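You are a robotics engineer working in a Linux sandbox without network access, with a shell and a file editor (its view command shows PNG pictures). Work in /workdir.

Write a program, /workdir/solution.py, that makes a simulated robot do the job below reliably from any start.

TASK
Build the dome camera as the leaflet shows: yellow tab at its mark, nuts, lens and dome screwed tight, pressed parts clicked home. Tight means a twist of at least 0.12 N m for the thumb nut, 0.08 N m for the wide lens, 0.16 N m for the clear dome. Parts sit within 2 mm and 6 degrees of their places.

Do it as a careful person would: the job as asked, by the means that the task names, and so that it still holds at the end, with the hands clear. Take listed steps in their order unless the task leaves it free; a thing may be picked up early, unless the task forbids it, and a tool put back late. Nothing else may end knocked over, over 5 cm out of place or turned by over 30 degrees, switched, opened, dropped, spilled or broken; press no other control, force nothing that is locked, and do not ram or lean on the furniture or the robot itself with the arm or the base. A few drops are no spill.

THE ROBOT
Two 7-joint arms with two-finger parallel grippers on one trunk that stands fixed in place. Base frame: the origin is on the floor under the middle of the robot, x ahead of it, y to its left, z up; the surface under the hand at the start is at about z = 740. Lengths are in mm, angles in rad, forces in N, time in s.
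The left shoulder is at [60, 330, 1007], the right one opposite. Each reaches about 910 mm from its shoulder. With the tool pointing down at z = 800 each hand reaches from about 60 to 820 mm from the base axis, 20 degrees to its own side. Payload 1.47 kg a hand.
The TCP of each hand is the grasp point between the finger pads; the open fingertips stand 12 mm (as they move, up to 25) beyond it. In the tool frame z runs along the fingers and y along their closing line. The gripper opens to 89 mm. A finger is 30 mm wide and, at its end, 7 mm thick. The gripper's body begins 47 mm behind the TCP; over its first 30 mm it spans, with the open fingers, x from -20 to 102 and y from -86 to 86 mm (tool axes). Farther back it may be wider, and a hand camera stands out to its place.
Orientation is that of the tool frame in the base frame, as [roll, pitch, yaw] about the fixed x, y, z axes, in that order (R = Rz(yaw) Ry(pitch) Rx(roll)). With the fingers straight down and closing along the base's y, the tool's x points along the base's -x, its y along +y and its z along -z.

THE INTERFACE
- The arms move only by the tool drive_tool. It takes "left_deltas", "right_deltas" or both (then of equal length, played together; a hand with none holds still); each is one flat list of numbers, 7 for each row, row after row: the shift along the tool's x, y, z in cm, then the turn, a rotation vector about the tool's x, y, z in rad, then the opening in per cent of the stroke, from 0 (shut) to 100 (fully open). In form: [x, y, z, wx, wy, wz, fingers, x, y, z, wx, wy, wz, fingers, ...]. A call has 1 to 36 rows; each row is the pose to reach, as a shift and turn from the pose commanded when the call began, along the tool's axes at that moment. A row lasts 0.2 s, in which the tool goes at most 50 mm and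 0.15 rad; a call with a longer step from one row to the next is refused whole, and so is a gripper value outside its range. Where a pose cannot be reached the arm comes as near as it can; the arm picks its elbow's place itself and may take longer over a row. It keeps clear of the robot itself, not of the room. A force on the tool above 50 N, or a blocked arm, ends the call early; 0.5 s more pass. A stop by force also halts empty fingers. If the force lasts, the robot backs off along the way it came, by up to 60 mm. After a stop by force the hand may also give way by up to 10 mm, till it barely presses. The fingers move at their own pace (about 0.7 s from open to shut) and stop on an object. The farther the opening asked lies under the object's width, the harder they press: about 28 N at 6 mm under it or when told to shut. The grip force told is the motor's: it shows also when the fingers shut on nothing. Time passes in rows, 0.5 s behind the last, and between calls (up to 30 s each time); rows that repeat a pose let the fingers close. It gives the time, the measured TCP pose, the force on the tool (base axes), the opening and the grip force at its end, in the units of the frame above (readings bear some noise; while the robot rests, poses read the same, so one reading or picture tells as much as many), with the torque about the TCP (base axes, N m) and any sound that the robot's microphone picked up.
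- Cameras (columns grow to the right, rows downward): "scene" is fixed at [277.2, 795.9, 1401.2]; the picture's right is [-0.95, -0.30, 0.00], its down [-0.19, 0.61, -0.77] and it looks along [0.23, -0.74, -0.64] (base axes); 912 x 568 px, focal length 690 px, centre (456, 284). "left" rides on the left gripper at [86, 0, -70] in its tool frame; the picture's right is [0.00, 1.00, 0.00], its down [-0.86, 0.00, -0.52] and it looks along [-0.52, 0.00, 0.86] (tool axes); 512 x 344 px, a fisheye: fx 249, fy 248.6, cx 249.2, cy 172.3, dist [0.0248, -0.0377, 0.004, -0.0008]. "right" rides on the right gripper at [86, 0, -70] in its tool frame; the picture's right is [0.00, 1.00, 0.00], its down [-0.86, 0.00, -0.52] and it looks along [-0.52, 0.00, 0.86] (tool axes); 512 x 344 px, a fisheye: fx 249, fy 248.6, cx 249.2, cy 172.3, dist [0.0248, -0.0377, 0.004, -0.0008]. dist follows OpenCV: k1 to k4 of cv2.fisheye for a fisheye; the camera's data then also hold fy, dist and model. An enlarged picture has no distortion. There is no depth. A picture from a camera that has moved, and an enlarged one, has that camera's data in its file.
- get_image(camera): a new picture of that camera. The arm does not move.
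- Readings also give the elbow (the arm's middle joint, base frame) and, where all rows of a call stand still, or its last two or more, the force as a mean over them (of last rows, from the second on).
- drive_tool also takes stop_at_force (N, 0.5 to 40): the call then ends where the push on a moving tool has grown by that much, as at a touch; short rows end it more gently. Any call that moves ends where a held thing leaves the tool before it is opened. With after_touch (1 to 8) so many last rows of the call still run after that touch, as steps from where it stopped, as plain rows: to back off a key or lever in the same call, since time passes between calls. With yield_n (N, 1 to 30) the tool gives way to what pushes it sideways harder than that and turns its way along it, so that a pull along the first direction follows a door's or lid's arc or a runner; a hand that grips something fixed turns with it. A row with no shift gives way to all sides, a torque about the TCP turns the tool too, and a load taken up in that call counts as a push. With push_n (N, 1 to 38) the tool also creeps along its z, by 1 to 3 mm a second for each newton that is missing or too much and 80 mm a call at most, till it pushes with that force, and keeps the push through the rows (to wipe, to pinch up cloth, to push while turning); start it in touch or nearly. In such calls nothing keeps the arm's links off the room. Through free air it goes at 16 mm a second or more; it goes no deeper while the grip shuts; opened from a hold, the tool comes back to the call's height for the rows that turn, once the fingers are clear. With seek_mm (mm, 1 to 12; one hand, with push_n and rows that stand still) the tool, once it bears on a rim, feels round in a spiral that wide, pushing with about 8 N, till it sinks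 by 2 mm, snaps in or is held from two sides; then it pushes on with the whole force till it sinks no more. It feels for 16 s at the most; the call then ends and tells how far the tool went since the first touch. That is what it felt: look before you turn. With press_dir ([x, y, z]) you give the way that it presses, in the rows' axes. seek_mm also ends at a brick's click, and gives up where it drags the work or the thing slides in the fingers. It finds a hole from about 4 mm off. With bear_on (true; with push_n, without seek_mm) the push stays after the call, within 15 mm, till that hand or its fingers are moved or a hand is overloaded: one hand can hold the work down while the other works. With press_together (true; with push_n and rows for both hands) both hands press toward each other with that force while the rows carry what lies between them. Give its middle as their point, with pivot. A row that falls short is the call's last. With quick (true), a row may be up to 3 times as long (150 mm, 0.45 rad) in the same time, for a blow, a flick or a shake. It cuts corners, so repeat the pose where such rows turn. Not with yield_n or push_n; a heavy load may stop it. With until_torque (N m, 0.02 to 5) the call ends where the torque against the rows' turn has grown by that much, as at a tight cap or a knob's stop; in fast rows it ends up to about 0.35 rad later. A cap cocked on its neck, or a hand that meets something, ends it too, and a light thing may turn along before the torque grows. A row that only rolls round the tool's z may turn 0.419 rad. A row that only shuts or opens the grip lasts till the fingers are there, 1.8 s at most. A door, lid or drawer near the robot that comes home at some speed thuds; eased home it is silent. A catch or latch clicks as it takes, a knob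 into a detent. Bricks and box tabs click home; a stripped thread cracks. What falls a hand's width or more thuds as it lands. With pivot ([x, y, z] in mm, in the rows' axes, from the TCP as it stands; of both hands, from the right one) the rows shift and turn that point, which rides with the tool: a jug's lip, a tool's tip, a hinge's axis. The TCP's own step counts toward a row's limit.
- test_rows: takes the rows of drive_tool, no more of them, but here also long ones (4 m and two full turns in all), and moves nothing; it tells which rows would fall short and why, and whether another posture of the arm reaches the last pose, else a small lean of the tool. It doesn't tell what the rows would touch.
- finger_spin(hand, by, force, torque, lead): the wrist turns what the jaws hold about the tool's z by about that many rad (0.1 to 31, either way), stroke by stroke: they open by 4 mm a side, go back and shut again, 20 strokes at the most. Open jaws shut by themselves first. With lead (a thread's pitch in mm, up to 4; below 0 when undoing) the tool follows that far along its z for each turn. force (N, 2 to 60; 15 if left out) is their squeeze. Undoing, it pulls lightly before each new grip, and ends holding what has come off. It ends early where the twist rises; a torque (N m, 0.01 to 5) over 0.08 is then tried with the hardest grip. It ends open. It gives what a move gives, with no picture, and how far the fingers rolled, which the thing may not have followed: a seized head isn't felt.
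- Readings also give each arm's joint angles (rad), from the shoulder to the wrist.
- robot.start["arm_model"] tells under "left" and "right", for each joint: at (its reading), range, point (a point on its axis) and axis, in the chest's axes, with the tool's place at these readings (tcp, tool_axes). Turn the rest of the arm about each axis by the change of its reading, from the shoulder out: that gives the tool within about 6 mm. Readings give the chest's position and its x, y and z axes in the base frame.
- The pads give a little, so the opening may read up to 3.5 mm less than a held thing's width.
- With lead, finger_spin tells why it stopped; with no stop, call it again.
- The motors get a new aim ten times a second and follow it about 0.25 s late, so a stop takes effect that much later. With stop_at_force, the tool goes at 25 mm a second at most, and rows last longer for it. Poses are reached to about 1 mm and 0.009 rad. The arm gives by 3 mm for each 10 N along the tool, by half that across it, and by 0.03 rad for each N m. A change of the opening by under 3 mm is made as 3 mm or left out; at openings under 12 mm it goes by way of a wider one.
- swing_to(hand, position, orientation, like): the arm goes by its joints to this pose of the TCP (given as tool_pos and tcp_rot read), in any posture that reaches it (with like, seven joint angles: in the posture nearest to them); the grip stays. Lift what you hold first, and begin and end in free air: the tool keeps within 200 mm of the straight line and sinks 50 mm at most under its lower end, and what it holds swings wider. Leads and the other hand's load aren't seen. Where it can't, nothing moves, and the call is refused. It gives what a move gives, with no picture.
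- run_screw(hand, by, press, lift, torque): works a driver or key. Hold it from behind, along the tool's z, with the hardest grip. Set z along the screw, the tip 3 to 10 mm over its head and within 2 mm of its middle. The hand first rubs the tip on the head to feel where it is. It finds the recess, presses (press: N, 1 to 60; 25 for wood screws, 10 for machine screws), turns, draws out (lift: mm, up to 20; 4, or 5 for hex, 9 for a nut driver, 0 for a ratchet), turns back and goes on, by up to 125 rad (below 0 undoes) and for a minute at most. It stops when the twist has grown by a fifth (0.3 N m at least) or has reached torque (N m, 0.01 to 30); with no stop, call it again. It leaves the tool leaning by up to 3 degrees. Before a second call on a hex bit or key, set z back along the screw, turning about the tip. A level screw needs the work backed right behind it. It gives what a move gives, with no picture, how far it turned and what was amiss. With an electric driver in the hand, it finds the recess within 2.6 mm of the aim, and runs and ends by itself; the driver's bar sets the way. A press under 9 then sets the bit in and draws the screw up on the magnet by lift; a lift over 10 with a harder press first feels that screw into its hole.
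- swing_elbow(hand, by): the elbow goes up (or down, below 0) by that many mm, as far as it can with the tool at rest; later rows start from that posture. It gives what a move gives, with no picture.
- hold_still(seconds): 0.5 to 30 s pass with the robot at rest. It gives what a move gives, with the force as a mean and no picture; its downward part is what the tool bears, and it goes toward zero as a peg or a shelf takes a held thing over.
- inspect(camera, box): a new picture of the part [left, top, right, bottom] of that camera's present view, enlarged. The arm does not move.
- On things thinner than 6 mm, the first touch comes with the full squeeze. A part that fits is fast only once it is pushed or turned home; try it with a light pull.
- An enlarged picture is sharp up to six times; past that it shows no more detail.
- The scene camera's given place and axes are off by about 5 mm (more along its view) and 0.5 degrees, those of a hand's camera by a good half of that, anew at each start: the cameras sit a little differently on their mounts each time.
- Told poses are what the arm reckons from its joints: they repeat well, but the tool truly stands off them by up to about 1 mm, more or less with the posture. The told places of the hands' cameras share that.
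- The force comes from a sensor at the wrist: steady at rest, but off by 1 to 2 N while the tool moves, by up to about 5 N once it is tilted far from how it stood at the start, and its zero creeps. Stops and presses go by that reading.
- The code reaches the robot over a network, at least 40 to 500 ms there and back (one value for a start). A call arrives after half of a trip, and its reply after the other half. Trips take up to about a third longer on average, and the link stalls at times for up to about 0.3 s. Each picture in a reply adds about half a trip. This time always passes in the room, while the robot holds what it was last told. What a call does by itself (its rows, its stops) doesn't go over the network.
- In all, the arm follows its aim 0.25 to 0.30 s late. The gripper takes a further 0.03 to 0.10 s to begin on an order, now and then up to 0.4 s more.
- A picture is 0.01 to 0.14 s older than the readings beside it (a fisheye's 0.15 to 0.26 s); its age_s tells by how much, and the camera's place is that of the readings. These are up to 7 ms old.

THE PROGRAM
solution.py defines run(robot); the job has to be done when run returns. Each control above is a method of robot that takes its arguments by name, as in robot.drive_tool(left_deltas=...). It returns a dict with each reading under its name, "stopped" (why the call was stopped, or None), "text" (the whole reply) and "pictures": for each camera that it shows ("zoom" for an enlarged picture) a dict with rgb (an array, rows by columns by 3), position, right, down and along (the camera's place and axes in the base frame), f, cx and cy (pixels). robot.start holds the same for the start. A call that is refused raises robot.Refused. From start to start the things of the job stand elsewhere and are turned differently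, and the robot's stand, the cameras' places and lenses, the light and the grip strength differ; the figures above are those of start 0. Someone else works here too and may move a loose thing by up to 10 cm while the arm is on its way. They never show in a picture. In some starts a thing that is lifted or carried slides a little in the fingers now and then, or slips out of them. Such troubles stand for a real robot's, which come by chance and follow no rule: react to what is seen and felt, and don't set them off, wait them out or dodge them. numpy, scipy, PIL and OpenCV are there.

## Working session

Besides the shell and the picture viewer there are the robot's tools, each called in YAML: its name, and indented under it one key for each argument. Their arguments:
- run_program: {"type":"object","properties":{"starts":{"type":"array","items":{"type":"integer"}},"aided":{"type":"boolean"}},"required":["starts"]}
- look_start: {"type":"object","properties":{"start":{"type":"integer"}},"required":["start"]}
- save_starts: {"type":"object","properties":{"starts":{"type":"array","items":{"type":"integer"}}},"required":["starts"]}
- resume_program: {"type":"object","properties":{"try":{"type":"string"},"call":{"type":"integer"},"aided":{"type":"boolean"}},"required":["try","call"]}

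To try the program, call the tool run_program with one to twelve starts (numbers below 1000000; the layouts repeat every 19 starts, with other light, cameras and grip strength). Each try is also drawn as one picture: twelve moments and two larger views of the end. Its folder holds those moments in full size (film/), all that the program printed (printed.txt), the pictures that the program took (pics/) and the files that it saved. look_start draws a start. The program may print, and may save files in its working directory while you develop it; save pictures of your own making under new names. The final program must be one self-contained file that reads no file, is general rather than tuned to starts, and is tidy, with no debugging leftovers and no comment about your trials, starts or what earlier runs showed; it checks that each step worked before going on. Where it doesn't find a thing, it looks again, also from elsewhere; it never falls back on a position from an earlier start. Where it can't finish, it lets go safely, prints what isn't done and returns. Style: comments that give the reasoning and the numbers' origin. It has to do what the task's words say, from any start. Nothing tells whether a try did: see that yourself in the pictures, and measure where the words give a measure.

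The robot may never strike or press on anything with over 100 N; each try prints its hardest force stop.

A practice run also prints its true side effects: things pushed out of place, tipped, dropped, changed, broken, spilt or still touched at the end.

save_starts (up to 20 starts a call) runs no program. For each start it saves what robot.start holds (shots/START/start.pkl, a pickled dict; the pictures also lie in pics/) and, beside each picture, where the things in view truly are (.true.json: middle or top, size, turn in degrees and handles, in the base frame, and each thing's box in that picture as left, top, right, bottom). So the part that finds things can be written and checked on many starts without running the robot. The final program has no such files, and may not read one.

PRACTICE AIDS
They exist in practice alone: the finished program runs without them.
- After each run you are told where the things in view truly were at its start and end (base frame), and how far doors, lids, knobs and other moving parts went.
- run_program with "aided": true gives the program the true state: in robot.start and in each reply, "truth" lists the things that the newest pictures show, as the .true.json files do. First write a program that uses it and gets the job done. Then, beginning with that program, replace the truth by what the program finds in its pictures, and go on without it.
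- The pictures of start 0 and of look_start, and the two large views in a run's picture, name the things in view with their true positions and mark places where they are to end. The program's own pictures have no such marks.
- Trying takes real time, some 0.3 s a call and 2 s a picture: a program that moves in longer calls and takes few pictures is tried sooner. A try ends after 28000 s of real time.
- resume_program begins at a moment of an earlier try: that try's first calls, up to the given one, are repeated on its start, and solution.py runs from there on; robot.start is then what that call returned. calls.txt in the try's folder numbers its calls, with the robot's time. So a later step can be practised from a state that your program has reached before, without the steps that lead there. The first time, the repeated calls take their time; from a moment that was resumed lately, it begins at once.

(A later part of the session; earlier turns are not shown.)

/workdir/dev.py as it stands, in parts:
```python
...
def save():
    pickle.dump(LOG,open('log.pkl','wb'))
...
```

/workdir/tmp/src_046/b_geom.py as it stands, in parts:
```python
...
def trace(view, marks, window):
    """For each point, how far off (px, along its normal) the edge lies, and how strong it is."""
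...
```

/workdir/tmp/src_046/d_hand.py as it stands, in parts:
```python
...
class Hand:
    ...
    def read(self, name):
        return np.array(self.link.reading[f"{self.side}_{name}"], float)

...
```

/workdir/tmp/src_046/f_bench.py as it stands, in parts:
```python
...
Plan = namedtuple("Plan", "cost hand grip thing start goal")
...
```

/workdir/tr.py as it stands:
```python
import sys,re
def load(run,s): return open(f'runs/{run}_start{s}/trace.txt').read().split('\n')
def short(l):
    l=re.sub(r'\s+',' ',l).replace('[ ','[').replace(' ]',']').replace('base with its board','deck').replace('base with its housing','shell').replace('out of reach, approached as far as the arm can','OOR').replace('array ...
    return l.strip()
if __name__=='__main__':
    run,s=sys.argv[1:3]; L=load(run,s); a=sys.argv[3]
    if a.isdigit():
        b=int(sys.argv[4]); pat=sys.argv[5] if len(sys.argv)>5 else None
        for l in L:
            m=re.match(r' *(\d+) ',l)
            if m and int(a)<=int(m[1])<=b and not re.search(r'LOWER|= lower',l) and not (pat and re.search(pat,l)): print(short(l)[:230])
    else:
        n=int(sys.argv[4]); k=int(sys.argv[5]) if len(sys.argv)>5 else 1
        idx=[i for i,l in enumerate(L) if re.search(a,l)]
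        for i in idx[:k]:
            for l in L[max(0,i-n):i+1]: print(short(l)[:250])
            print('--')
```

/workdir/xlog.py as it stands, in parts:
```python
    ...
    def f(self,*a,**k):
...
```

View /workdir/runs/046_start75/film.png

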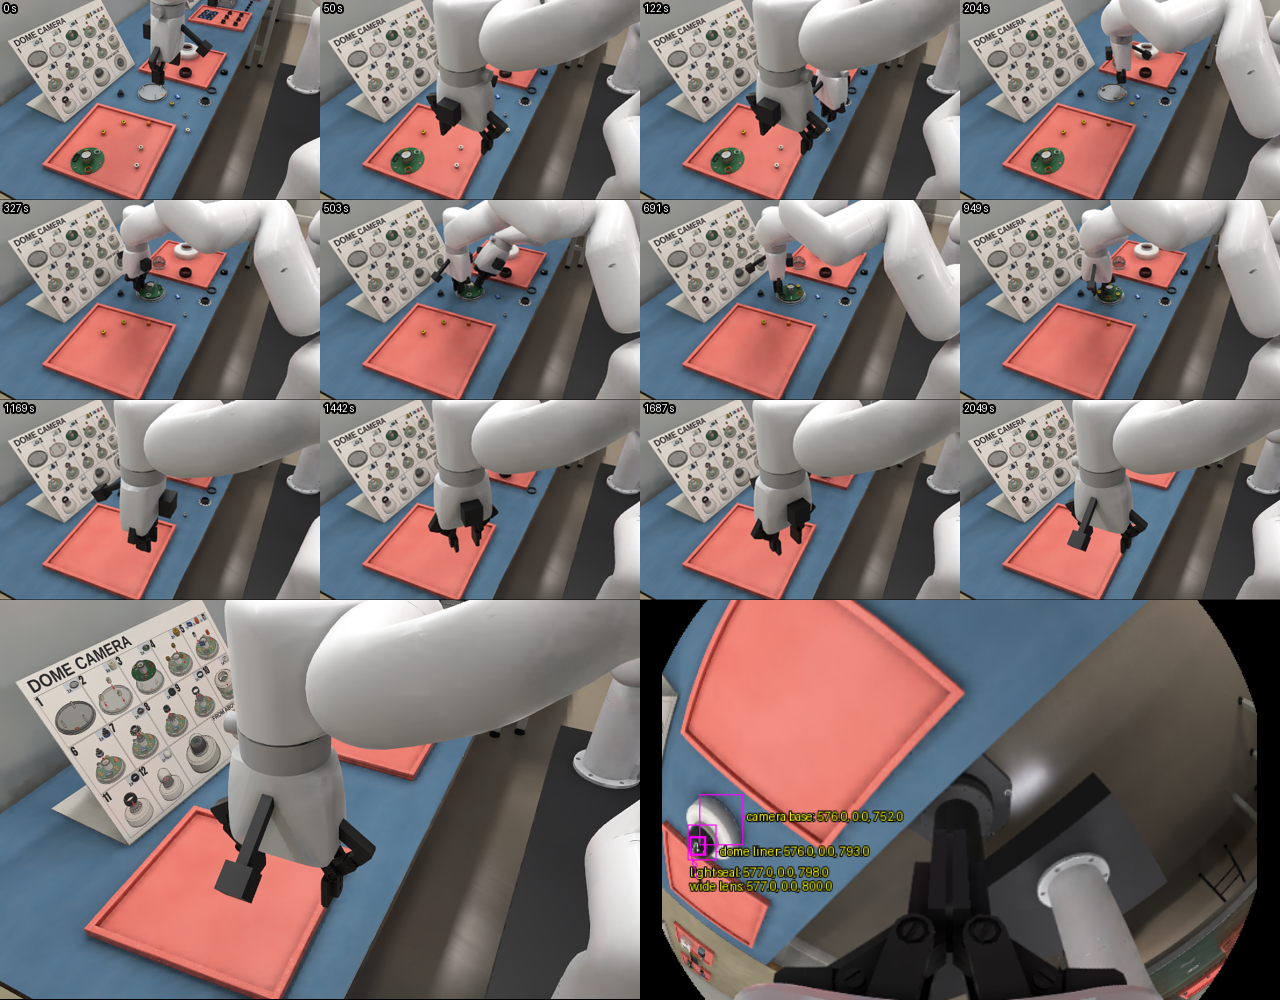

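```bash
cd /workdir; cat > last.py <<'E'
import sys,glob
from PIL import Image, ImageDraw
run=sys.argv[1]; ds=sorted(glob.glob(f'runs/{run}_start*'),key=lambda d:int(d.split('start')[1]))
c=Image.new('RGB',(1320,330*((len(ds)+3)//4)))
for i,d in enumerate(ds):
    p=sorted(glob.glob(d+'/pics/*_zoom.png'),key=lambda f:int(f.split('/')[-1].split('_')[0]))[-1]
    m=Image.open(p).convert('RGB').resize((330,330)); ImageDraw.Draw(m).text((4,4),d.split('start')[1],fill=(255,255,0)); c.paste(m,(330*(i%4),330*(i//4)))
c.save('tmp/a.png')
E
python3 last.py 046; for s in $(seq 68 79); do echo -n "$s: "; grep -h "= find_fitted" runs/046_start$s/trace.txt | tail -3 | sed 's/.*= find_fitted//' | tr '\n' '|' | cut -c1-150; echo; done
```

```text
68:  [ 0.51 -0.13  0.96] y-0.0| [0.1  0.19 3.27] y-0.0| [-0.01  0.03  0.76] y-0.0|

69:  [ 0.07  0.37 -0.5 ] y-0.0| [0.02 0.28 2.97] y0.0| [-0.11  0.12  0.34] y-0.0|

70:  [ 0.23 -0.03  2.93] y0.0| [0.21 0.08 3.14] y-0.0| [ 0.07 -0.    0.2 ] y-0.0|

71:  [ 0.27  0.14 -0.02] y-0.0| [0.15 0.08 3.42] y-0.0| [0.05 0.08 0.33] y-0.0|

72:  [-0.03 -0.04  0.84] y-0.0| [0.24 0.01 3.22] y0.0| [-0.02  0.03 -0.4 ] y-0.0|

73:  [-0.07  0.29  1.27] y0.0| [-0.15  0.2   3.37] y0.0| [-0.09  0.18  0.99] y0.0|

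74:  [-0.04  0.46 -0.23] y0.0| [ 0.02 -0.05  3.45] y-0.0| [0.19 0.06 0.15] y-0.0|

75:  [-0.2   0.02  9.25] y-0.0| [ 0.01 -0.14 -0.49] y0.0| [-0.13 -0.17  1.03] y0.0|

76:  [-0.25  0.23  0.29] y0.0| [0.08 0.22 3.87] y-0.0| [ 0.1   0.1  -0.34] y-0.0|

77:  [-0.05  0.59 -0.13] y0.0| [ 0.12 -0.07  2.93] y-0.0| [-0.06  0.13  0.19] y-0.0|

78:  [0.36 0.04 4.05] y-0.0| [0.09 0.06 0.55] y0.0| [-0.02 -0.16  0.07] y0.0|

79:  [-0.18  0.44 -0.12] y-0.0| [0.18 0.23 3.3 ] y-0.0| [ 0.11  0.07 -0.  ] y-0.0|
```

View /workdir/tmp/a.png

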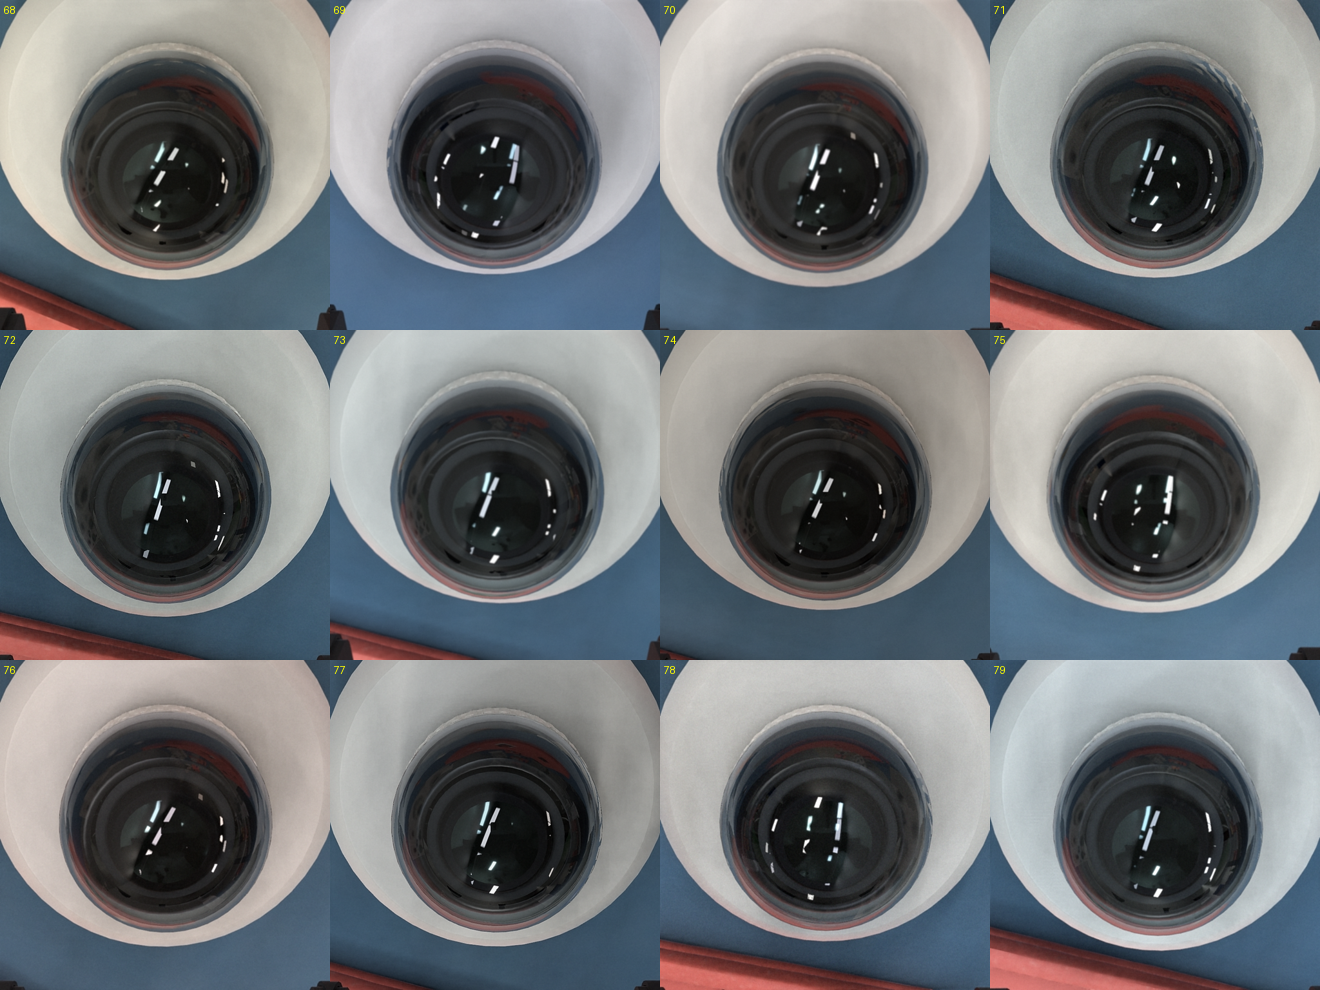

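```bash
cd /workdir; grep -h "heard" runs/046_*/trace.txt | sed 's/.*heard/heard/' | sort | uniq -c | head; for s in 73 79 76 77 78; do echo "== $s"; grep -n "TROUBLE" runs/046_start$s/trace.txt | cut -c1-140 | awk '!a[$2]++'; done
```

```text
     60 heard: snap
== 73
883: 590 1132.6     TROUBLE put_down the right hand does not reach its place
1017: 694 1353.7     TROUBLE put_down the left hand does not reach its place
== 79
816: 544 1234.8     TROUBLE put_down the right hand does not reach its place
== 76
82:  76  160.9   TROUBLE do the spacer sleeve stands 6 mm too high
== 77
443: 305  614.1      TROUBLE close_on the fingers do not get round the part
596: 442  943.3     TROUBLE find_work the base with its board is not where it was
== 78
219: 173  285.5    TROUBLE find_load the spacer sleeve is no longer in the hand
1695:1163 2141.4     TROUBLE hold_down the holding hand finds no hold
```

```bash
cd /workdir; python3 tr.py 046 73 576 591 | cut -c1-230; echo; python3 tr.py 046 73 686 695 | cut -c1-230; echo; python3 tr.py 046 79 536 545 | cut -c1-230
```

```text
576 1104.8 . L 7 [420.1 39.8 778.5] y-2.34 l0.00 w1.57 s0.09 g22.0/28 [-0.2 0.3 0.5]
577 1106.1 . L 3 [419.7 39.9 771.4] y-2.35 l0.01 w1.55 s0.08 g22.0/28 [0.2 0.4 0.6] stop_=4
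578 1108.0 . L 8 [419.5 39.4 767.1] y-2.34 l0.01 w1.58 s0.10 g22.0/28 [0. 0.5 0.5] stop_=4 STOP row 7: force
579 1109.0 . L 1 [419.5 39.4 767.1] y-2.34 l0.01 w1.58 s0.10 g30.1/0 [-0.1 0.5 0.7]
580 1110.8 . L 6 [419.7 40.2 826.9] y-2.34 l0.01 w1.54 s0.06 g30.1/0 [0.2 0.3 0.4]
580 1110.8 = relay radio card[420. 40. 740.]
580 1110.8 PICK Plan(0.0 right radio card[420. 40. 740.] y-0.77 held[-15.1 0. 28.2] lean0.96 -> None)
581 1114.1 . L 13 [380.5 379.8 979.5] y-2.13 l0.00 w0.95 s0.09 g30.1/0 [0.1 0.6 0.6]
582 1119.9 . R 25 [409.4 29.6 827.1] y-2.34 l0.96 w0.92 s0.92 g29.5/0 [1.8 -1.2 -0.2]
583 1119.9 FIT radio card view 583 [419.61 40.85 740.08] yaw -43.6 lean 0.000 sup 0.76 n 144 moved [-0.39 0.85 0.08] 0.6
583 1119.9 FIT radio card view 583 [419.61 40.85 740.15] yaw -43.6 lean 0.000 sup 0.77 n 144 moved [-0.39 0.85 0.15] 0.6
583 1119.9 FIT radio card view 583 [422.72 38.4 740.] yaw 47.6 lean 0.000 sup 0.45 n 140 moved [2.72 -1.6 -0.] 91.8
583 1119.9 FIT radio card view 583 [416.77 37.89 740.06] yaw 136.0 lean 0.000 sup 0.64 n 144 moved [-3.23 -2.11 0.06] -179.8
583 1119.9 FIT radio card view 583 [422.94 38.3 739.99] yaw -133.5 lean 0.000 sup 0.39 n 140 moved [2.94 -1.7 -0.01] -89.3
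583 1119.9 GRASP Plan(0.0 right radio card[420. 40. 740.] y-0.77 held[-15.1 0. 28.2] lean0.96 -> None) [419.61 40.85 740.08] y-43.6
583 1119.9 CLOSE_ON right [409.65 30.39 768.62] y46.4 21.700
584 1121.8 . R 2 [410.1 30.8 827.2] y-2.33 l0.96 w0.91 s0.92 g29.5/0 [2. -1.2 -0.2]
585 1125.1 . R 13 [409.6 30. 768.4] y-2.33 l0.96 w0.92 s0.93 g29.5/0 [1.5 -1.2 -0.1] stop_=4
586 1126.1 . R 1 [409.5 30. 768.5] y-2.34 l0.96 w0.92 s0.92 g22.0/28 [1.7 -1.1 0.2]
586 1126.1 PUT_DOWN right [423.4 44.84 746.87] y-43.6
587 1129.5 . R 16 [435.1 57.1 802.9] y-2.33 l0.15 w2.89 s2.90 g22.0/28 [0.2 0. -0.1] right hand OOR: row 12 (row 12: joint 6 at its end (1 is at the shoulder); short by 4.0 mm and 0.
588 1130.5 . R 6 [434.4 57.1 802.1] y-2.32 l0.15 w2.89 s2.91 g22.0/28 [0.1 0. -0.2] right hand OOR: row 2 (row 2: joint 6 at its end (1 is at the shoulder); short by 4.0 mm and 0.12
589 1131.6 . R 6 [434.4 56.9 806.6] y-2.32 l0.15 w2.89 s2.90 g22.0/28 [0.4 -0.2 -0.5] right hand OOR: row 2 (row 2: joint 6 at its end (1 is at the shoulder); short by 4.0 mm and 0.12
590 1132.6 . R 6 [434.3 56.9 806.5] y-2.32 l0.15 w2.89 s2.90 g22.0/27 [0.4 -0.3 -0.5] right hand OOR: row 2 (row 2: joint 6 at its end (1 is at the shoulder); short by 4.0 mm and 0.12
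590 1132.6 TROUBLE put_down the right hand does not reach its place
590 1132.6 WITHDRAW
590 1132.6 PUT_DOWN right [419.61 40.85 740.08] y-43.6
591 1135.6 . R 10 [408.9 29.5 806.4] y-2.32 l0.96 w0.79 s0.81 g22.0/27 [1.9 -0.4 -0.4]

686 1340.6 FIT radio card view 686 [430.91 -30.44 740.1] yaw -134.2 lean 0.000 sup 0.76 n 144 moved [0.91 -0.44 0.1] 0.0
686 1340.6 FIT radio card view 686 [430.9 -30.44 740.19] yaw -134.2 lean 0.000 sup 0.77 n 144 moved [0.9 -0.44 0.19] 0.0
686 1340.6 FIT radio card view 686 [435.84 -29.79 739.99] yaw -47.7 lean 0.000 sup 0.49 n 140 moved [5.84 0.21 -0.01] 86.5
686 1340.6 FIT radio card view 686 [427.97 -27.59 740.02] yaw 45.7 lean 0.000 sup 0.69 n 144 moved [-2.03 2.41 0.02] 180.0
686 1340.6 FIT radio card view 686 [431.33 -36.39 740.] yaw 137.7 lean 0.000 sup 0.41 n 140 moved [1.33 -6.39 0.] -88.1
686 1340.6 GRASP Plan(0.0 left radio card[430. -30. 740.] y-2.34 held[-15.1 0. 28.2] lean0.96 -> None) [430.91 -30.44 740.1] y-134.2
686 1340.6 CLOSE_ON left [420.55 -20.37 768.65] y-44.2 21.700
687 1342.3 . L 2 [420.3 -20.9 827.3] y2.37 l0.96 w1.24 s1.24 g29.2/0 [-0.4 1. 0.]
688 1345.5 . L 13 [421. -19.4 768.4] y2.37 l0.96 w1.22 s1.22 g29.2/0 [-0.4 0.6 0.1] stop_=4
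689 1346.7 . L 3 [421. -20.9 768.5] y2.37 l0.97 w1.22 s1.22 g29.2/0 [-0.5 0.6 0.2]
690 1347.7 . L 1 [421. -20.9 768.5] y2.37 l0.97 w1.22 s1.22 g22.0/28 [-0.9 0.6 0.4]
690 1347.7 PUT_DOWN left [434.85 -34.28 746.9] y-134.2
691 1350.6 . L 15 [446.4 -45.3 796.] y2.37 l0.15 w2.83 s2.83 g22.0/28 [0.1 0.7 0.1] left hand OOR: row 11 (row 11: joint 6 at its end (1 is at the shoulder); short by 4.0 mm and 0.1
692 1351.6 . L 6 [446.1 -45.5 795.9] y2.37 l0.15 w2.83 s2.83 g22.0/28 [0.2 0.5 0.2] left hand OOR: row 2 (row 2: joint 6 at its end (1 is at the shoulder); short by 5.0 mm and 0.122
693 1352.7 . L 6 [446. -45.5 795.9] y2.37 l0.15 w2.83 s2.83 g22.0/28 [0.2 0.8 0.2] left hand OOR: row 2 (row 2: joint 6 at its end (1 is at the shoulder); short by 5.0 mm and 0.122
694 1353.7 . L 6 [446. -45.6 795.9] y2.37 l0.15 w2.83 s2.83 g22.0/28 [0.1 0.5 0.] left hand OOR: row 2 (row 2: joint 6 at its end (1 is at the shoulder); short by 5.0 mm and 0.122
694 1353.7 TROUBLE put_down the left hand does not reach its place
694 1353.7 WITHDRAW
694 1353.7 PUT_DOWN left [430.91 -30.44 740.1] y-134.2
695 1356.8 . L 12 [421.4 -20.4 795.4] y2.37 l0.96 w0.98 s0.98 g22.0/28 [-0.6 0.7 0.]

536 1219.5 . R 15 [507.2 -145.5 827.4] y-2.75 l0.96 w-0.78 s-0.78 g30.0/0 [0. -0.7 0.1]
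537 1219.5 FIT radio card view 537 [520.78 -140.14 740.09] yaw -67.2 lean 0.000 sup 0.82 n 140 moved [0.78 -0.14 0.09] 0.3
537 1219.5 FIT radio card view 537 [520.77 -140.14 740.17] yaw -67.2 lean 0.000 sup 0.81 n 140 moved [0.77 -0.14 0.17] 0.3
537 1219.5 FIT radio card view 537 [524.89 -142.49 740.] yaw 22.0 lean 0.000 sup 0.37 n 139 moved [4.89 -2.49 0.] 89.5
537 1219.5 FIT radio card view 537 [520.76 -140.13 740.02] yaw 112.6 lean 0.000 sup 0.61 n 140 moved [0.76 -0.13 0.02] -179.9
537 1219.5 FIT radio card view 537 [521.89 -135.36 740.] yaw -158.3 lean 0.000 sup 0.37 n 139 moved [1.89 4.64 0.] -90.8
537 1219.5 GRASP Plan(0.0 right radio card[520. -140. 740.] y-1.18 held[-15.1 0. 28.2] lean0.96 -> None) [520.78 -140.14 740.09] y-67.2
537 1219.5 CLOSE_ON right [507.46 -145.73 768.64] y22.8 21.700
538 1222.1 . R 2 [507. -145.9 826.5] y-2.74 l0.96 w-0.79 s-0.78 g30.0/0 [0.5 -0.3 -0.1]
539 1225.7 . R 13 [507.5 -145.5 768.7] y-2.74 l0.96 w-0.82 s-0.82 g30.0/0 [0.5 -0.3 0.] stop_=4
540 1227.0 . R 1 [507.4 -145.4 768.8] y-2.74 l0.96 w-0.82 s-0.82 g21.8/28 [0.2 -0.4 -0.1]
540 1227.0 PUT_DOWN right [525.85 -138.01 746.89] y-67.2
541 1230.8 . R 16 [539.3 -132.6 801.6] y-2.74 l0.12 w-2.56 s-2.54 g21.8/28 [0.2 -0.7 -0.2] right hand OOR: row 12 (row 12: joint 1, 6 at its end (1 is at the shoulder); short by 7.0 mm and
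542 1232.1 . R 7 [538.7 -133.9 801.4] y-2.75 l0.13 w-2.55 s-2.55 g21.8/28 [0.2 -0.2 -0.2] right hand OOR: row 2 (row 2: joint 1, 6 at its end (1 is at the shoulder); short by 4.0 mm and 0
543 1233.5 . R 6 [538.3 -133.3 806.2] y-2.75 l0.13 w-2.55 s-2.55 g21.8/28 [0.3 -0.5 0.1] right hand OOR: row 2 (row 2: joint 1, 6 at its end (1 is at the shoulder); short by 6.0 mm and 0
544 1234.8 . R 6 [537.6 -134.5 806.1] y-2.75 l0.13 w-2.55 s-2.54 g21.8/28 [0.4 -0.5 -0.3] right hand OOR: row 2 (row 2: joint 1, 6 at its end (1 is at the shoulder); short by 7.0 mm and 0
544 1234.8 TROUBLE put_down the right hand does not reach its place
544 1234.8 WITHDRAW
544 1234.8 PUT_DOWN right [520.78 -140.14 740.09] y-67.2
545 1238.2 . R 12 [507.7 -145.3 795.3] y-2.74 l0.96 w-1.31 s-1.30 g21.8/27 [0.5 -0.5 0.1]
```

```bash
cd /workdir; python3 tr.py 046 78 1152 1166 | cut -c1-200; echo;  python3 tr.py 046 76 64 77 | cut -c1-200
```

```text
1152 2121.2 . R 9 [518.7 11.5 806.6] y-2.80 l0.00 w0.52 s0.22 g57.6/27 [1. -1.2 0.3] until=0.075 STOP row 4: torque
1152 2121.2 TIGHTEN right clear dome@[0 0 37]
1153 2123.4 . R 7 [522.4 3.6 805.8] y2.03 l0.00 w1.82 s0.09 g65.2/0 [0.5 -0.1 0.3]
1153 2123.4 twist 0.013
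1154 2124.9 . R 1 [522.5 3.7 806.] y2.03 l0.00 w1.82 s0.08 g58.7/28 [0.4 -0.2 0.2]
1154 2124.9 HOLD_DOWN left -1.461
1155 2128.7 . L 14 [379. 379.6 979.8] y-3.03 l0.79 w-0.47 s-0.43 g0.0/17 [-0.4 -1.4 1.1]
1156 2129.8 . L 2 [378.4 379.5 993.9] y-3.03 l0.79 w-0.44 s-0.40 g0.0/17 [-0.1 -1.3 0.9]
1157 2131.6 . SWING left [0.36 -0.48 -0.88 2.4 0.39 1.34 -0.44] -> [-0.59 -0.29 -0.04 2.37 0.66 1.52 -0.71] want [-0.63 -0.26 -0.01 2.39 0.67 1.5 -0.74] [0. -0.3 -0.7]
1158 2132.6 . L 2 [378.9 379.8 980.2] y-3.03 l0.79 w-0.73 s-0.69 g0.0/17 [-0.2 -1.4 1.1]
1159 2135.4 . L 11 [505. 124.7 851.5] y-3.03 l0.79 w-0.63 s-1.17 g0.0/17 [-0.4 -1.2 1.1]
1160 2137.1 . L 5 [512.1 74.7 804.6] y-3.04 l0.78 w-0.69 s-1.31 g0.0/16 [-0.3 -1.3 1.1]
1161 2138.2 . L 3 [512.4 69.7 799.2] y-3.03 l0.79 w-0.72 s-1.35 g0.0/17 [-0.4 -1.3 1.1] stop_=6
1162 2139.8 . L 10 [512.4 69.6 798.2] y-3.03 l0.79 w-0.72 s-1.35 g0.0/16 [-0.4 -1.4 2.] stop_=4 STOP row 5: force
1163 2141.4 . L 9 [512.5 69.7 798.1] y-3.04 l0.80 w-0.72 s-1.35 g0.0/17 [-0.5 -1.3 2.1] stop_=6 STOP row 5: force
1163 2141.4 TROUBLE hold_down the holding hand finds no hold
1163 2141.4 WITHDRAW
1164 2142.2 . L 1 [511.9 69.4 798.3] y-3.03 l0.79 w-0.70 s-1.34 g0.0/17 [0.2 -1.5 1.7]
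1165 2144.3 . L 8 [506.1 125.9 854.2] y-3.03 l0.79 w-0.61 s-1.15 g0.0/17 [-0.2 -1.4 0.8]
1166 2145.3 . R 1 [522.3 3.9 805.9] y2.03 l0.00 w1.82 s0.09 g66.9/0 [0.6 0.6 0.]

64 142.0 . L 13 [385.6 9.5 769.5] y0.53 l0.00 w-1.82 s0.02 g21.1/0 [0.2 0.1 -0.1] stop_=4
65 143.2 . L 1 [385.6 9.5 769.7] y0.53 l0.00 w-1.82 s0.02 g12.2/28 [0.3 0. 0.]
66 146.4 . L 12 [522.1 39.8 805.4] y0.67 l0.00 w-1.91 s-0.00 g12.2/28 [-0.1 -0.2 0.2]
67 146.4 FIT spacer sleeve view 67 [522.1 40.01 775.47] yaw 38.6 lean 0.007 sup 0.95 n 92 moved [-0.32 -0.28 -0.1] -0.0
68 146.4 FIT base view 68 [524.07 41.74 739.41] yaw 128.8 lean 0.001 sup 0.90 n 224 moved [-0.15 -0.41 -0.03] -0.1
68 146.4 INSERT left spacer sleeve@[0. 37.5 4.6] [494.81 18.21 776.34] y-141.2
69 149.5 . L 3 [494.6 18. 805.4] y0.68 l0.00 w-1.86 s-0.02 g12.2/28 [-0.1 0.1 -0.1]
70 151.0 . L 3 [495.1 18.2 795.8] y0.68 l0.00 w-1.85 s-0.02 g12.2/28 [0.2 -0.1 -0.3] stop_=4
71 155.9 . L 20 [495.4 18. 776.2] y0.68 l0.01 w-1.86 s-0.01 g12.2/28 [-0.2 -0.1 0.2] stop_=4 STOP row 20: force
71 155.9 = insert True
72 157.1 . L 1 [495.4 18. 776.3] y0.68 l0.01 w-1.86 s-0.01 g21.1/0 [-0.2 0.1 0.5]
73 159.1 . L 6 [495.1 18.1 826.9] y0.68 l0.01 w-1.85 s-0.01 g21.1/0 [0.3 0. -0.1]
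73 159.1 FIND_FITTED left spacer sleeve@[0. 37.5 4.6]
74 160.9 . L 5 [522.4 39.7 826.9] y0.67 l0.00 w-1.92 s-0.01 g21.1/0 [0. 0. 0.]
75 160.9 FIT base view 75 [524.34 41.92 739.63] yaw 128.8 lean 0.001 sup 0.79 n 300 moved [0.26 0.18 0.22] -0.0
76 160.9 FIT spacer sleeve view 76 [495.53 18.77 750.13] yaw 128.8 lean 0.001 sup 0.46 n 125 moved [0.67 0.55 6.12] -0.0
76 160.9 = find_fitted [0.01 -0.54 5.9] y0.0
76 160.9 TROUBLE do the spacer sleeve stands 6 mm too high
76 160.9 WITHDRAW
77 164.0 . L 1 [522.4 39.7 827.] y0.67 l0.00 w-1.92 s-0.01 g29.2/0 [0.3 0. -0.2]
```

```bash
cd /workdir; cat > t47.py <<'E'
import glob,re,sys
for run in sys.argv[1:]:
  for d in sorted(glob.glob(f'runs/{run}_start*')):
    L=open(d+'/trace.txt').read().split('\n'); out=[]
    for i,l in enumerate(L):
        if 'PICK Plan(0.0' in l and 'radio card' in l and 'lean0.96' in l:
            s=''
            for m in L[i:i+45]:
                if 'SWING' in m: s+=' SW'+re.search(r'-> (\[.*?\])',m).group(1).replace('  ',' ')
                if 'PUT_DOWN' in m:
                    k=L.index(m,i); s+=' | '+' '.join(re.search(r' l(\S+) w\S+ +s(\S+)',x).group(0) for x in (L[k-1],L[k+1]))+(' OOR' if 'OOR' in L[k+1] else ''); break
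            out.append(l.split('[')[1].split(']')[0]+s)
    print(d[5:],' ;; '.join(out))
E
python3 t47.py 043 046 | cut -c1-330
cat > t48.py <<'E'
import glob,re,sys
for run in sys.argv[1:]:
  for d in sorted(glob.glob(f'runs/{run}_start*')):
    L=open(d+'/trace.txt').read().split('\n'); out=[]
    for i,l in enumerate(L):
        if 'TIGHTEN' in l:
            k=next(j for j in range(i,len(L)) if 'stop_=6' in L[j] and 'stop_at_force=6' or 0) if 0 else None
            zs=[]
            for m in L[i:i+25]:
                if 'stop_=' in m or 'push_n' in m: zs.append(float(re.search(r'\[.*? (\S+?)\s*\]',m).group(1)))
                if 'push_n' in m or 'TROUBLE' in m: break
            xy=[[float(v) for v in re.search(r'\[(.*?)\]',m).group(1).split()] for m in L[i:i+25] if 'stop_=' in m][:2]
            out.append(l.split()[4][0]+':'+'/'.join('%.1f'%(zs[0]-z) for z in zs[1:])+(' h%.1f'%((xy[0][0]-xy[1][0])**2+(xy[0][1]-xy[1][1])**2)**.5 if 'lens' in l else ''))
    print(d[5:],'  '.join(out))
E
python3 t48.py 046
```

```text
043_start55 380.  30. 740. SW[ 0.59 0.21 0.15 2.96 0.01 -0.99 -0.03] |  l0.96 w-0.09 s-0.09  l0.40 w-0.08 s-0.08
043_start56 430. -20. 740. SW[ 0.7 -0.61 -0.01 2.56 -0.  0.24 -0.01] |  l0.96 w-0.01 s-0.00  l0.41 w-0.00 s0.01
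043_start58 510. 150. 748. SW[ 0.4  0.23 -0.02 2.16 0.02 0.74 1.56] SW[ 0.51 0.27 -0.14 2.82 -0.04 -0.91 0.06] |  l0.96 w0.09 s0.08  l0.41 w0.05 s0.04
043_start59 400.  10. 740. SW[-0.17 -0.52 0.01 2.46 0.01 1.2  0.94] SW[ 0.75 0.38 0.04 2.81 0.02 -1.  -0.02] |  l0.96 w-0.03 s-0.03  l0.40 w-0.00 s0.00
043_start60 550. 110. 748. SW[ 0.34 -0.23 0.07 2.61 -0.04 -0.2  0.04] |  l0.96 w-0.15 s-0.14  l0.40 w-0.07 s-0.07
043_start61 
043_start62 440. 120. 748. SW[ 0.85 0.51 0.03 1.68 -0.02 0.95 -0.18] SW[-0.15 -0.51 -0.01 2.48 -0.  1.17 -0.26] SW[ 0.48 0.39 0.02 2.93 -0.  -1.14 -0.01] |  l0.96 w-0.02 s-0.01  l0.40 w-0.01 s-0.01
043_start63 490. -10. 740. SW[ 0.57 0.35 0.08 2.65 0.03 -0.82 -0.04] |  l0.96 w-0.05 s-0.05  l0.40 w-0.03 s-0.03
043_start64 370.  70. 740. SW[0.9 0.29 0.01 2.07 0.  0.77 1.57] SW[ 0.83 0.28 0.09 2.75 0.03 -0.85 -0.04] |  l0.96 w-0.06 s-0.05  l0.40 w-0.02 s-0.01
043_start65 400. -90. 740. SW[ 0.86 0.38 0.04 1.93 -0.02 0.83 -1.56] SW[ 0.83 0.33 0.06 2.64 0.01 -0.79 -0.02] |  l0.95 w-0.04 s-0.03  l0.40 w-0.01 s0.00
043_start66 450.  50. 748. SW[ 0.61 -0.49 -0.02 2.77 -0.1 -0.1  0.08] |  l0.97 w0.00 s0.00  l0.40 w0.00 s0.00
043_start67 350.  40. 740. SW[ 0.99 0.32 -0.09 2.85 -0.04 -0.98 0.04] |  l0.96 w0.05 s0.05  l0.39 w0.05 s0.05
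046_start68 410.  80. 740. |  l0.96 w2.48 s2.49  l0.40 w0.31 s0.32
046_start69 470. -10. 740. SW[ 0.69 0.25 0.01 2.32 0.04 0.22 -0.04] |  l0.96 w-0.03 s-0.02  l0.40 w-0.01 s-0.01
046_start70 410. -30. 740. SW[ 0.79 0.27 -0.09 2.89 -0.03 -0.97 0.03] |  l0.96 w0.04 s0.05  l0.40 w0.06 s0.07
046_start71 480.  20. 740. SW[ 0.67 0.4  0.02 1.89 -0.01 0.85 -0.24] |  l0.96 w2.57 s2.57  l0.40 w0.36 s0.36
046_start72 490. 160. 748. |  l0.96 w-0.01 s-0.00  l0.40 w-0.01 s-0.01
046_start73 420.  40. 740. |  l0.96 w0.92 s0.92  l0.15 w2.89 s2.90 ;; 430. -30. 740. SW[-0.18 -0.52 0.02 2.45 0.01 1.2  0.89] |  l0.97 w1.22 s1.22  l0.15 w2.83 s2.83 ;; 500. 160. 748. |  l0.96 w-0.12 s-0.12  l0.40 w-0.08 s-0.08
046_start74 390.  70. 740. |  l0.96 w2.60 s2.60  l0.40 w0.36 s0.37
046_start75 450. -10. 740. |  l0.96 w2.61 s2.61  l0.40 w0.27 s0.26
046_start76 420.  50. 740. |  l0.96 w0.74 s0.75  l0.40 w0.12 s0.12
046_start77 500. 140. 748. SW[ 0.42 0.22 -0.02 2.18 0.01 0.74 1.57] |  l0.96 w0.73 s0.71  l0.40 w0.15 s0.14
046_start78 360.   0. 740. SW[ 0.81 0.12 0.03 2.31 0.01 0.71 -1.58] |  l0.96 w-0.73 s-0.73  l0.40 w-0.11 s-0.10
046_start79  520. -140.  740. |  l0.96 w-0.82 s-0.82  l0.12 w-2.56 s-2.54 ;; 530. 120. 748. SW[-0.18 -0.52 0.02 2.45 0.01 1.21 0.75] |  l0.95 w-2.62 s-2.62  l0.39 w-0.37 s-0.36
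046_start68 t:6.1  t:6.5  t:6.6  w:-0.4 h10.9  c:2.6
046_start69 t:6.8  t:6.1  t:7.0  w:-1.4 h9.5  c:3.1
046_start70 t:6.0  t:5.3  t:7.1  w:-1.7 h11.0  c:2.6
046_start71 t:6.7  t:6.0  t:6.5  w:-1.7 h11.2  c:2.7
046_start72 t:6.3  t:6.7  t:8.9  w:-1.3 h10.9  c:2.0
046_start73 t:6.4  t:5.7  t:7.3  w:-1.2 h11.3  c:2.6
046_start74 t:6.3  t:6.6  t:6.7  w:-0.7 h12.0  c:3.2
046_start75 t:6.1  t:6.2  t:6.6  w:-2.1 h10.7  c:3.0  c:4.1
046_start76 t:5.6  t:6.4  t:7.3  w:-0.1 h9.2  c:2.7
046_start77 t:5.4  t:7.0  t:7.1  w:-1.0 h12.1  c:1.6
046_start78 t:7.0  t:8.4  t:7.6  w:-0.3 h9.9  c:1.0/1.1  c:4.6
046_start79 t:6.3  t:7.6  t:7.5  w:-0.7 h9.4  c:2.4
```

```bash
cd /workdir; python3 tr.py 046 77 296 306 | cut -c1-200; echo; python3 tr.py 046 77 432 443 | cut -c1-200; echo;  grep -n "FIT base with\|= survey\|SURVEY" runs/046_start77/trace.txt | awk '$2>305 && $2<470' | cut -c1-170
```

```text
296 596.1 . L 2 [570.5 -37.5 825.6] y0.86 l0.01 w-1.64 s0.02 g23.1/0 [-1.1 0.2 -1.2]
297 601.4 . L 23 [610.4 110.3 827.7] y-2.53 l0.00 w0.76 s-0.23 g23.1/0 [-0.5 -0.1 -0.4]
298 604.4 . L 11 [622. 159.4 827.1] y-1.57 l0.00 w1.53 s-0.33 g23.1/0 [-0.7 -0.2 -0.4]
299 605.5 . L 2 [622.3 159. 849.8] y-1.57 l0.00 w1.55 s-0.31 g23.1/0 [-0.9 -0.2 -0.2]
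300 607.2 . SWING left [0.89 0.65 -0.74 1.67 0.5 1.02 1.55] -> [0.32 0.51 -0.03 1.69 0.02 0.94 1.84] want [0.29 0.54 0. 1.71 0. 0.88 1.86] [-0.1 0. 0.1]
301 608.4 . L 2 [621.8 159.5 826.6] y-1.58 l0.00 w1.84 s-0.02 g23.1/0 [-0.7 0. -0.2]
302 608.4 FIT thumb nut view 302 [622.94 152.06 747.85] yaw -90.0 lean 0.000 sup 0.99 n 135 moved [0.88 0.91 -0.01] 0.0
302 608.4 GRASP Plan(12.8 left thumb nut[622. 151. 748.] y-1.57 held[-8. 0. 27.88] lean0.00 -> ([598.39, -10.84, 761.36]), -1.95)) [622.94 152.06 747.85] y-90.0
302 608.4 CLOSE_ON left [622.94 160.06 775.73] y90.0 15
303 609.9 . L 2 [623. 159.8 826.9] y-1.57 l0.00 w1.85 s-0.02 g23.1/0 [-0.8 -0.2 -0.3]
304 613.0 . L 12 [623.1 160.4 775.6] y-1.57 l0.00 w1.85 s-0.02 g23.1/0 [-0.7 -0.1 -0.5] stop_=4
305 614.1 . L 1 [623. 160.4 775.6] y-1.57 l0.00 w1.85 s-0.02 g0.0/22 [-0.7 -0.2 -0.3]
305 614.1 TROUBLE close_on the fingers do not get round the part
305 614.1 WITHDRAW
306 615.1 . L 1 [623. 160.4 775.6] y-1.57 l0.00 w1.85 s-0.02 g0.0/22 [-0.7 -0.1 -0.4]

432 916.9 . L 9 [596.5 -1.5 789.] y-1.29 l0.01 w2.31 s-0.09 g21.3/0 [-1. -0.2 -0.3]
433 920.4 . L 9 [606.4 -13.5 788.8] y2.79 l0.01 w0.32 s0.12 g15.0/28 [-0.9 -0.9 2.3] until=0.06
434 923.1 . L 9 [596.7 -0.3 789.] y-1.30 l0.01 w2.31 s-0.08 g21.3/0 [-1.1 -0.2 -0.3]
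435 926.4 . L 9 [607.9 -13.4 789.1] y2.78 l0.01 w0.33 s0.13 g15.0/28 [0.6 -0.1 1.7] until=0.06
436 929.1 . L 9 [595.1 -1.6 788.7] y-1.30 l0.01 w2.30 s-0.10 g21.3/0 [-0.9 -0.1 -0.2]
437 932.2 . L 9 [606.7 -11.8 788.3] y2.79 l0.01 w0.33 s0.13 g14.3/28 [-1.6 -1.5 0.5] until=0.06
438 935.0 . L 9 [597.5 -0.5 789.4] y-1.30 l0.01 w2.30 s-0.09 g21.7/0 [-1.2 -0.2 -0.1]
439 937.7 . L 9 [606.5 -14. 788.8] y2.79 l0.01 w0.34 s0.13 g14.3/28 [-2.2 0.5 2.2] until=0.06
440 940.4 . L 9 [596.4 -0.4 788.5] y-1.30 l0.01 w2.30 s-0.09 g20.3/0 [-1.1 -0.3 -0.3]
441 943.3 . L 9 [607.5 -8.5 788.2] y-2.94 l0.01 w0.82 s0.06 g14.3/27 [-1.9 0.2 0.2] until=0.06 STOP row 8: torque
442 943.3 FIT deck view 442 [563.06 -27.02 739.97] yaw 170.0 lean 0.000 sup 0.28 n 228 moved [-8.07 8.05 -0.25] -14.6
442 943.3 TROUBLE find_work the deck is not where it was
442 943.3 WITHDRAW
443 945.1 . L 1 [608.5 -8. 788.5] y-2.94 l0.00 w0.82 s0.06 g22.4/0 [-1. -0.1 -0.4]

448: 308  620.2  SURVEY thumb nut
486: 356  736.2    FIT base with its board view 356 [571.12 -34.72 739.99] yaw -175.6 lean 0.000 sup 0.89 n 440 moved [-0.8   0.82 -0.18] -0.2 
487: 356  736.2    FIT base with its board view 356 [571.14 -34.72 739.98] yaw -175.6 lean 0.001 sup 0.90 n 440 moved [-0.78  0.82 -0.19] -0.2 
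488: 356  736.2    FIT base with its board view 356 [571.25 -34.61 739.86] yaw -67.5 lean 0.001 sup 0.45 n 439 moved [-0.67  0.94 -0.31] 107.8 
489: 356  736.2    FIT base with its board view 356 [571.26 -34.63 739.84] yaw -3.3 lean 0.001 sup 0.52 n 441 moved [-0.66  0.91 -0.33] 172.1 
490: 356  736.2    FIT base with its board view 356 [571.25 -34.64 739.92] yaw 112.1 lean 0.001 sup 0.51 n 438 moved [-0.67  0.91 -0.25] -72.5 
533: 393  820.9    FIT base with its board view 393 [571.65 -35.21 739.61] yaw -175.6 lean 0.000 sup 0.69 n 245 moved [ 0.53 -0.48 -0.38] -0.0 
549: 402  836.7     FIT base with its board view 402 [571.13 -35.07 740.22] yaw -175.4 lean 0.000 sup 0.63 n 373 moved [-0.52  0.14  0.61] 0.2 
595: 442  943.3     FIT base with its board view 442 [563.06 -27.02 739.97] yaw 170.0 lean 0.000 sup 0.28 n 228 moved [-8.07  8.05 -0.25] -14.6 
601: 445  950.6  SURVEY thumb nut
```

```bash
cd /workdir; cat > t49.py <<'E'
import glob,re,sys
for d in sorted(glob.glob('runs/0[34]*_start*')):
    try: L=open(d+'/trace.txt').read().split('\n')
    except: continue
    out=[]
    for i,l in enumerate(L):
        if 'PRESS_HOME' in l and re.search('capsule|seal|liner',l):
            F=[];snap=''
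            for m in L[i+1:i+40]:
                if 'FIND_FITTED' in m or 'TROUBLE' in m: break
                x=re.findall(r'\[([^\]]*)\]',m)
                if ' . ' in m and 'SWING' not in m and len(x)>=2: F.append((float(x[1].split()[2]),float(x[0].split()[2])))
                if 'heard' in m: snap='SNAP'
            if F: out.append(re.search('capsule|seal|liner',l).group(0)[:4]+':%.0f'%max(F)[0]+snap)
    if out: print(d[5:],' '.join(out),end=' | ')
E
python3 t49.py | fold -w 220
```

```text
036_start41 caps:47 | 036_start42 caps:44 seal:47 line:21 | 036_start43 caps:46 seal:48 line:22 line:16 | 036_start45 caps:48 caps:48 seal:47 | 036_start46 caps:46 seal:43 line:45 | 038_start47 caps:16 seal:14 | 038_star
t48 caps:13 line:16 | 038_start49 caps:14 seal:16 line:13 | 038_start50 caps:16 seal:14 line:13 | 038_start51 caps:14 line:18 | 038_start52 caps:17 seal:13 line:14 | 038_start53 caps:13 seal:13 line:18 | 043_start55 caps
:14 seal:13 line:12 | 043_start56 caps:13 seal:17 line:13 | 043_start58 caps:13 seal:13 line:14 | 043_start59 caps:14 seal:13 line:13 | 043_start60 caps:17 seal:15 line:14 | 043_start61 caps:16 seal:16 line:16 | 043_star
t62 caps:15 seal:14 line:16 | 043_start63 caps:16 seal:12 line:12 | 043_start64 caps:14 seal:11 line:12 | 043_start65 caps:14 seal:16 line:16 | 043_start66 caps:16 seal:14 line:15 | 043_start67 caps:14 seal:14 line:12 | 
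046_start68 caps:13 seal:16 line:14 | 046_start69 caps:13 seal:15 line:15 | 046_start70 caps:13 seal:12 line:16 | 046_start71 caps:17 seal:14 line:15 | 046_start72 caps:13 seal:12 line:12 | 046_start73 caps:16 seal:12 li
ne:14 | 046_start74 caps:13 seal:16 line:12 | 046_start75 caps:12 seal:15 line:15 | 046_start76 caps:16 seal:16 line:13 | 046_start77 caps:12 seal:12 line:12 | 046_start78 caps:14 seal:14 line:12 | 046_start79 caps:14 se
al:15 line:12 | 
```

```bash
cd /workdir; grep -n "night module" runs/046_start68/trace.txt | grep "FIT\|TROUBLE\|HUNT\|PICK\|find_fitted" | cut -c1-175 | head -40
```

```text
1004: 656 1392.7   PICK Plan(2.0 left night module[487. 232. 748.] y-1.23 held[ 0.    0.   36.36] lean0.00 -> (array([517.71,  81.67, 781.97]), 1.38))
1007: 659 1405.2     FIT night module view 659 [480.84 225.59 748.  ] yaw -71.8 lean 0.000 sup 0.02 n 302 moved [-5.86 -6.07  0.34] -1.3 
1008: 659 1405.2     FIT night module view 659 [480.77 218.11 748.  ] yaw 81.3 lean 0.000 sup 0.04 n 302 moved [ -5.92 -13.55   0.34] 151.9 
1009: 659 1405.2     FIT night module view 659 [485.96 225.95 748.  ] yaw 21.2 lean 0.000 sup 0.01 n 302 moved [-0.73 -5.71  0.34] 91.7 
1010: 659 1405.2     FIT night module view 659 [480.62 234.88 748.  ] yaw 109.5 lean 0.000 sup 0.01 n 302 moved [-6.08  3.23  0.34] -179.9 
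1011: 659 1405.2     FIT night module view 659 [483.19 227.95 748.  ] yaw -160.7 lean 0.000 sup 0.01 n 260 moved [-3.51 -3.7   0.34] -90.1 
1012: 659 1405.2     TROUBLE find_part the night module is not where it was
1067: 719 1545.3    HUNT night module  [712, 714, 717, 719] levels [748] at [526.59 284.72 758.  ] axis [0. 0. 1.] lean 0 sup 0.59 None cpu 3
1070: 719 1545.3   PICK Plan(0.6 left night module[527. 285. 748.] y-0.09 held[ 0.    0.   36.36] lean0.00 -> (array([517.22,  81.95, 781.89]), 1.38))
1073: 722 1559.5     FIT night module view 722 [528.99 281.53 748.09] yaw -2.6 lean 0.000 sup 0.49 n 302 moved [ 2.41 -3.19  0.09] 2.3 
1074: 722 1559.5     FIT night module view 722 [528.27 281.69 748.07] yaw -11.3 lean 0.000 sup 0.52 n 302 moved [ 1.69 -3.03  0.07] -6.4 
1075: 722 1559.5     FIT night module view 722 [526.04 283.94 748.06] yaw 108.8 lean 0.000 sup 0.56 n 302 moved [-0.54 -0.78  0.06] 113.8 
1076: 722 1559.5     FIT night module view 722 [525.99 284.02 747.95] yaw 158.3 lean 0.000 sup 0.45 n 302 moved [-0.6  -0.7  -0.05] 163.3 
1077: 722 1559.5     FIT night module view 722 [524.36 287.67 747.93] yaw -100.7 lean 0.000 sup 0.42 n 243 moved [-2.23  2.95 -0.07] -95.8 
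1078: 722 1559.5    TROUBLE pick the night module is turned another way than it seemed
1084: 725 1567.1   PICK Plan(0.0 left night module[526. 284. 748.] y1.90 held[ 0.    0.   36.36] lean0.00 -> (array([517.22,  81.95, 781.89]), 1.38))
1086: 727 1571.9     FIT night module view 727 [527.15 284.94 747.73] yaw 118.5 lean 0.000 sup 0.52 n 302 moved [ 1.1   0.99 -0.33] 9.7 
1087: 727 1571.9     FIT night module view 727 [527.23 284.97 748.16] yaw -58.1 lean 0.000 sup 0.74 n 302 moved [1.19 1.03 0.1 ] -166.9 
1088: 727 1571.9     FIT night module view 727 [527.22 285.01 747.97] yaw -144.1 lean 0.000 sup 0.42 n 302 moved [ 1.18  1.07 -0.09] 107.1 
1089: 727 1571.9     FIT night module view 727 [527.32 285.01 748.32] yaw -58.1 lean 0.000 sup 0.75 n 302 moved [1.28 1.07 0.26] -166.9 
1090: 727 1571.9     FIT night module view 727 [527.21 284.99 747.95] yaw -4.0 lean 0.000 sup 0.42 n 257 moved [ 1.16  1.05 -0.1 ] -112.8 
1091: 727 1571.9    TROUBLE pick the night module is turned another way than it seemed
1097: 730 1579.1   PICK Plan(0.8 left night module[527. 285. 748.] y-1.01 held[ 0.    0.   36.36] lean0.00 -> (array([517.22,  81.95, 781.89]), 1.38))
1100: 733 1587.4     FIT night module view 733 [525.93 284.62 747.74] yaw -57.7 lean 0.000 sup 0.74 n 302 moved [-1.4  -0.39 -0.58] 0.4 
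1101: 733 1587.4     FIT night module view 733 [525.99 284.66 747.59] yaw -57.7 lean 0.000 sup 0.74 n 302 moved [-1.33 -0.34 -0.73] 0.4 
1102: 733 1587.4     FIT night module view 733 [522.88 282.72 747.92] yaw 32.9 lean 0.000 sup 0.37 n 302 moved [-4.44 -2.29 -0.4 ] 91.0 
1103: 733 1587.4     FIT night module view 733 [525.78 284.48 748.45] yaw 123.5 lean 0.000 sup 0.58 n 302 moved [-1.54 -0.53  0.14] -178.4 
1104: 733 1587.4     FIT night module view 733 [522.91 282.7  748.01] yaw -152.0 lean 0.000 sup 0.50 n 255 moved [-4.41 -2.31 -0.31] -93.9 
1113: 738 1600.0    FIT night module view 738 [480.87  88.67 795.61] yaw 79.2 lean 0.011 sup 0.52 n 172 moved [-0.1  -0.05 -0.33] 0.0 
1129: 747 1614.7   FIND_FITTED left night module@[ 0  0 41]
1132: 750 1616.5    FIT night module view 750 [517.18  82.63 780.98] yaw 79.8 lean 0.004 sup 0.74 n 273 moved [-0.69  0.91 -0.13] 0.5 
1153: 763 1639.5   FIND_FITTED left night module@[ 0  0 41]
1156: 766 1641.3    FIT night module view 766 [517.48  81.86 779.76] yaw 79.6 lean 0.003 sup 0.74 n 273 moved [ 0.46 -0.44 -1.46] 0.4 
```

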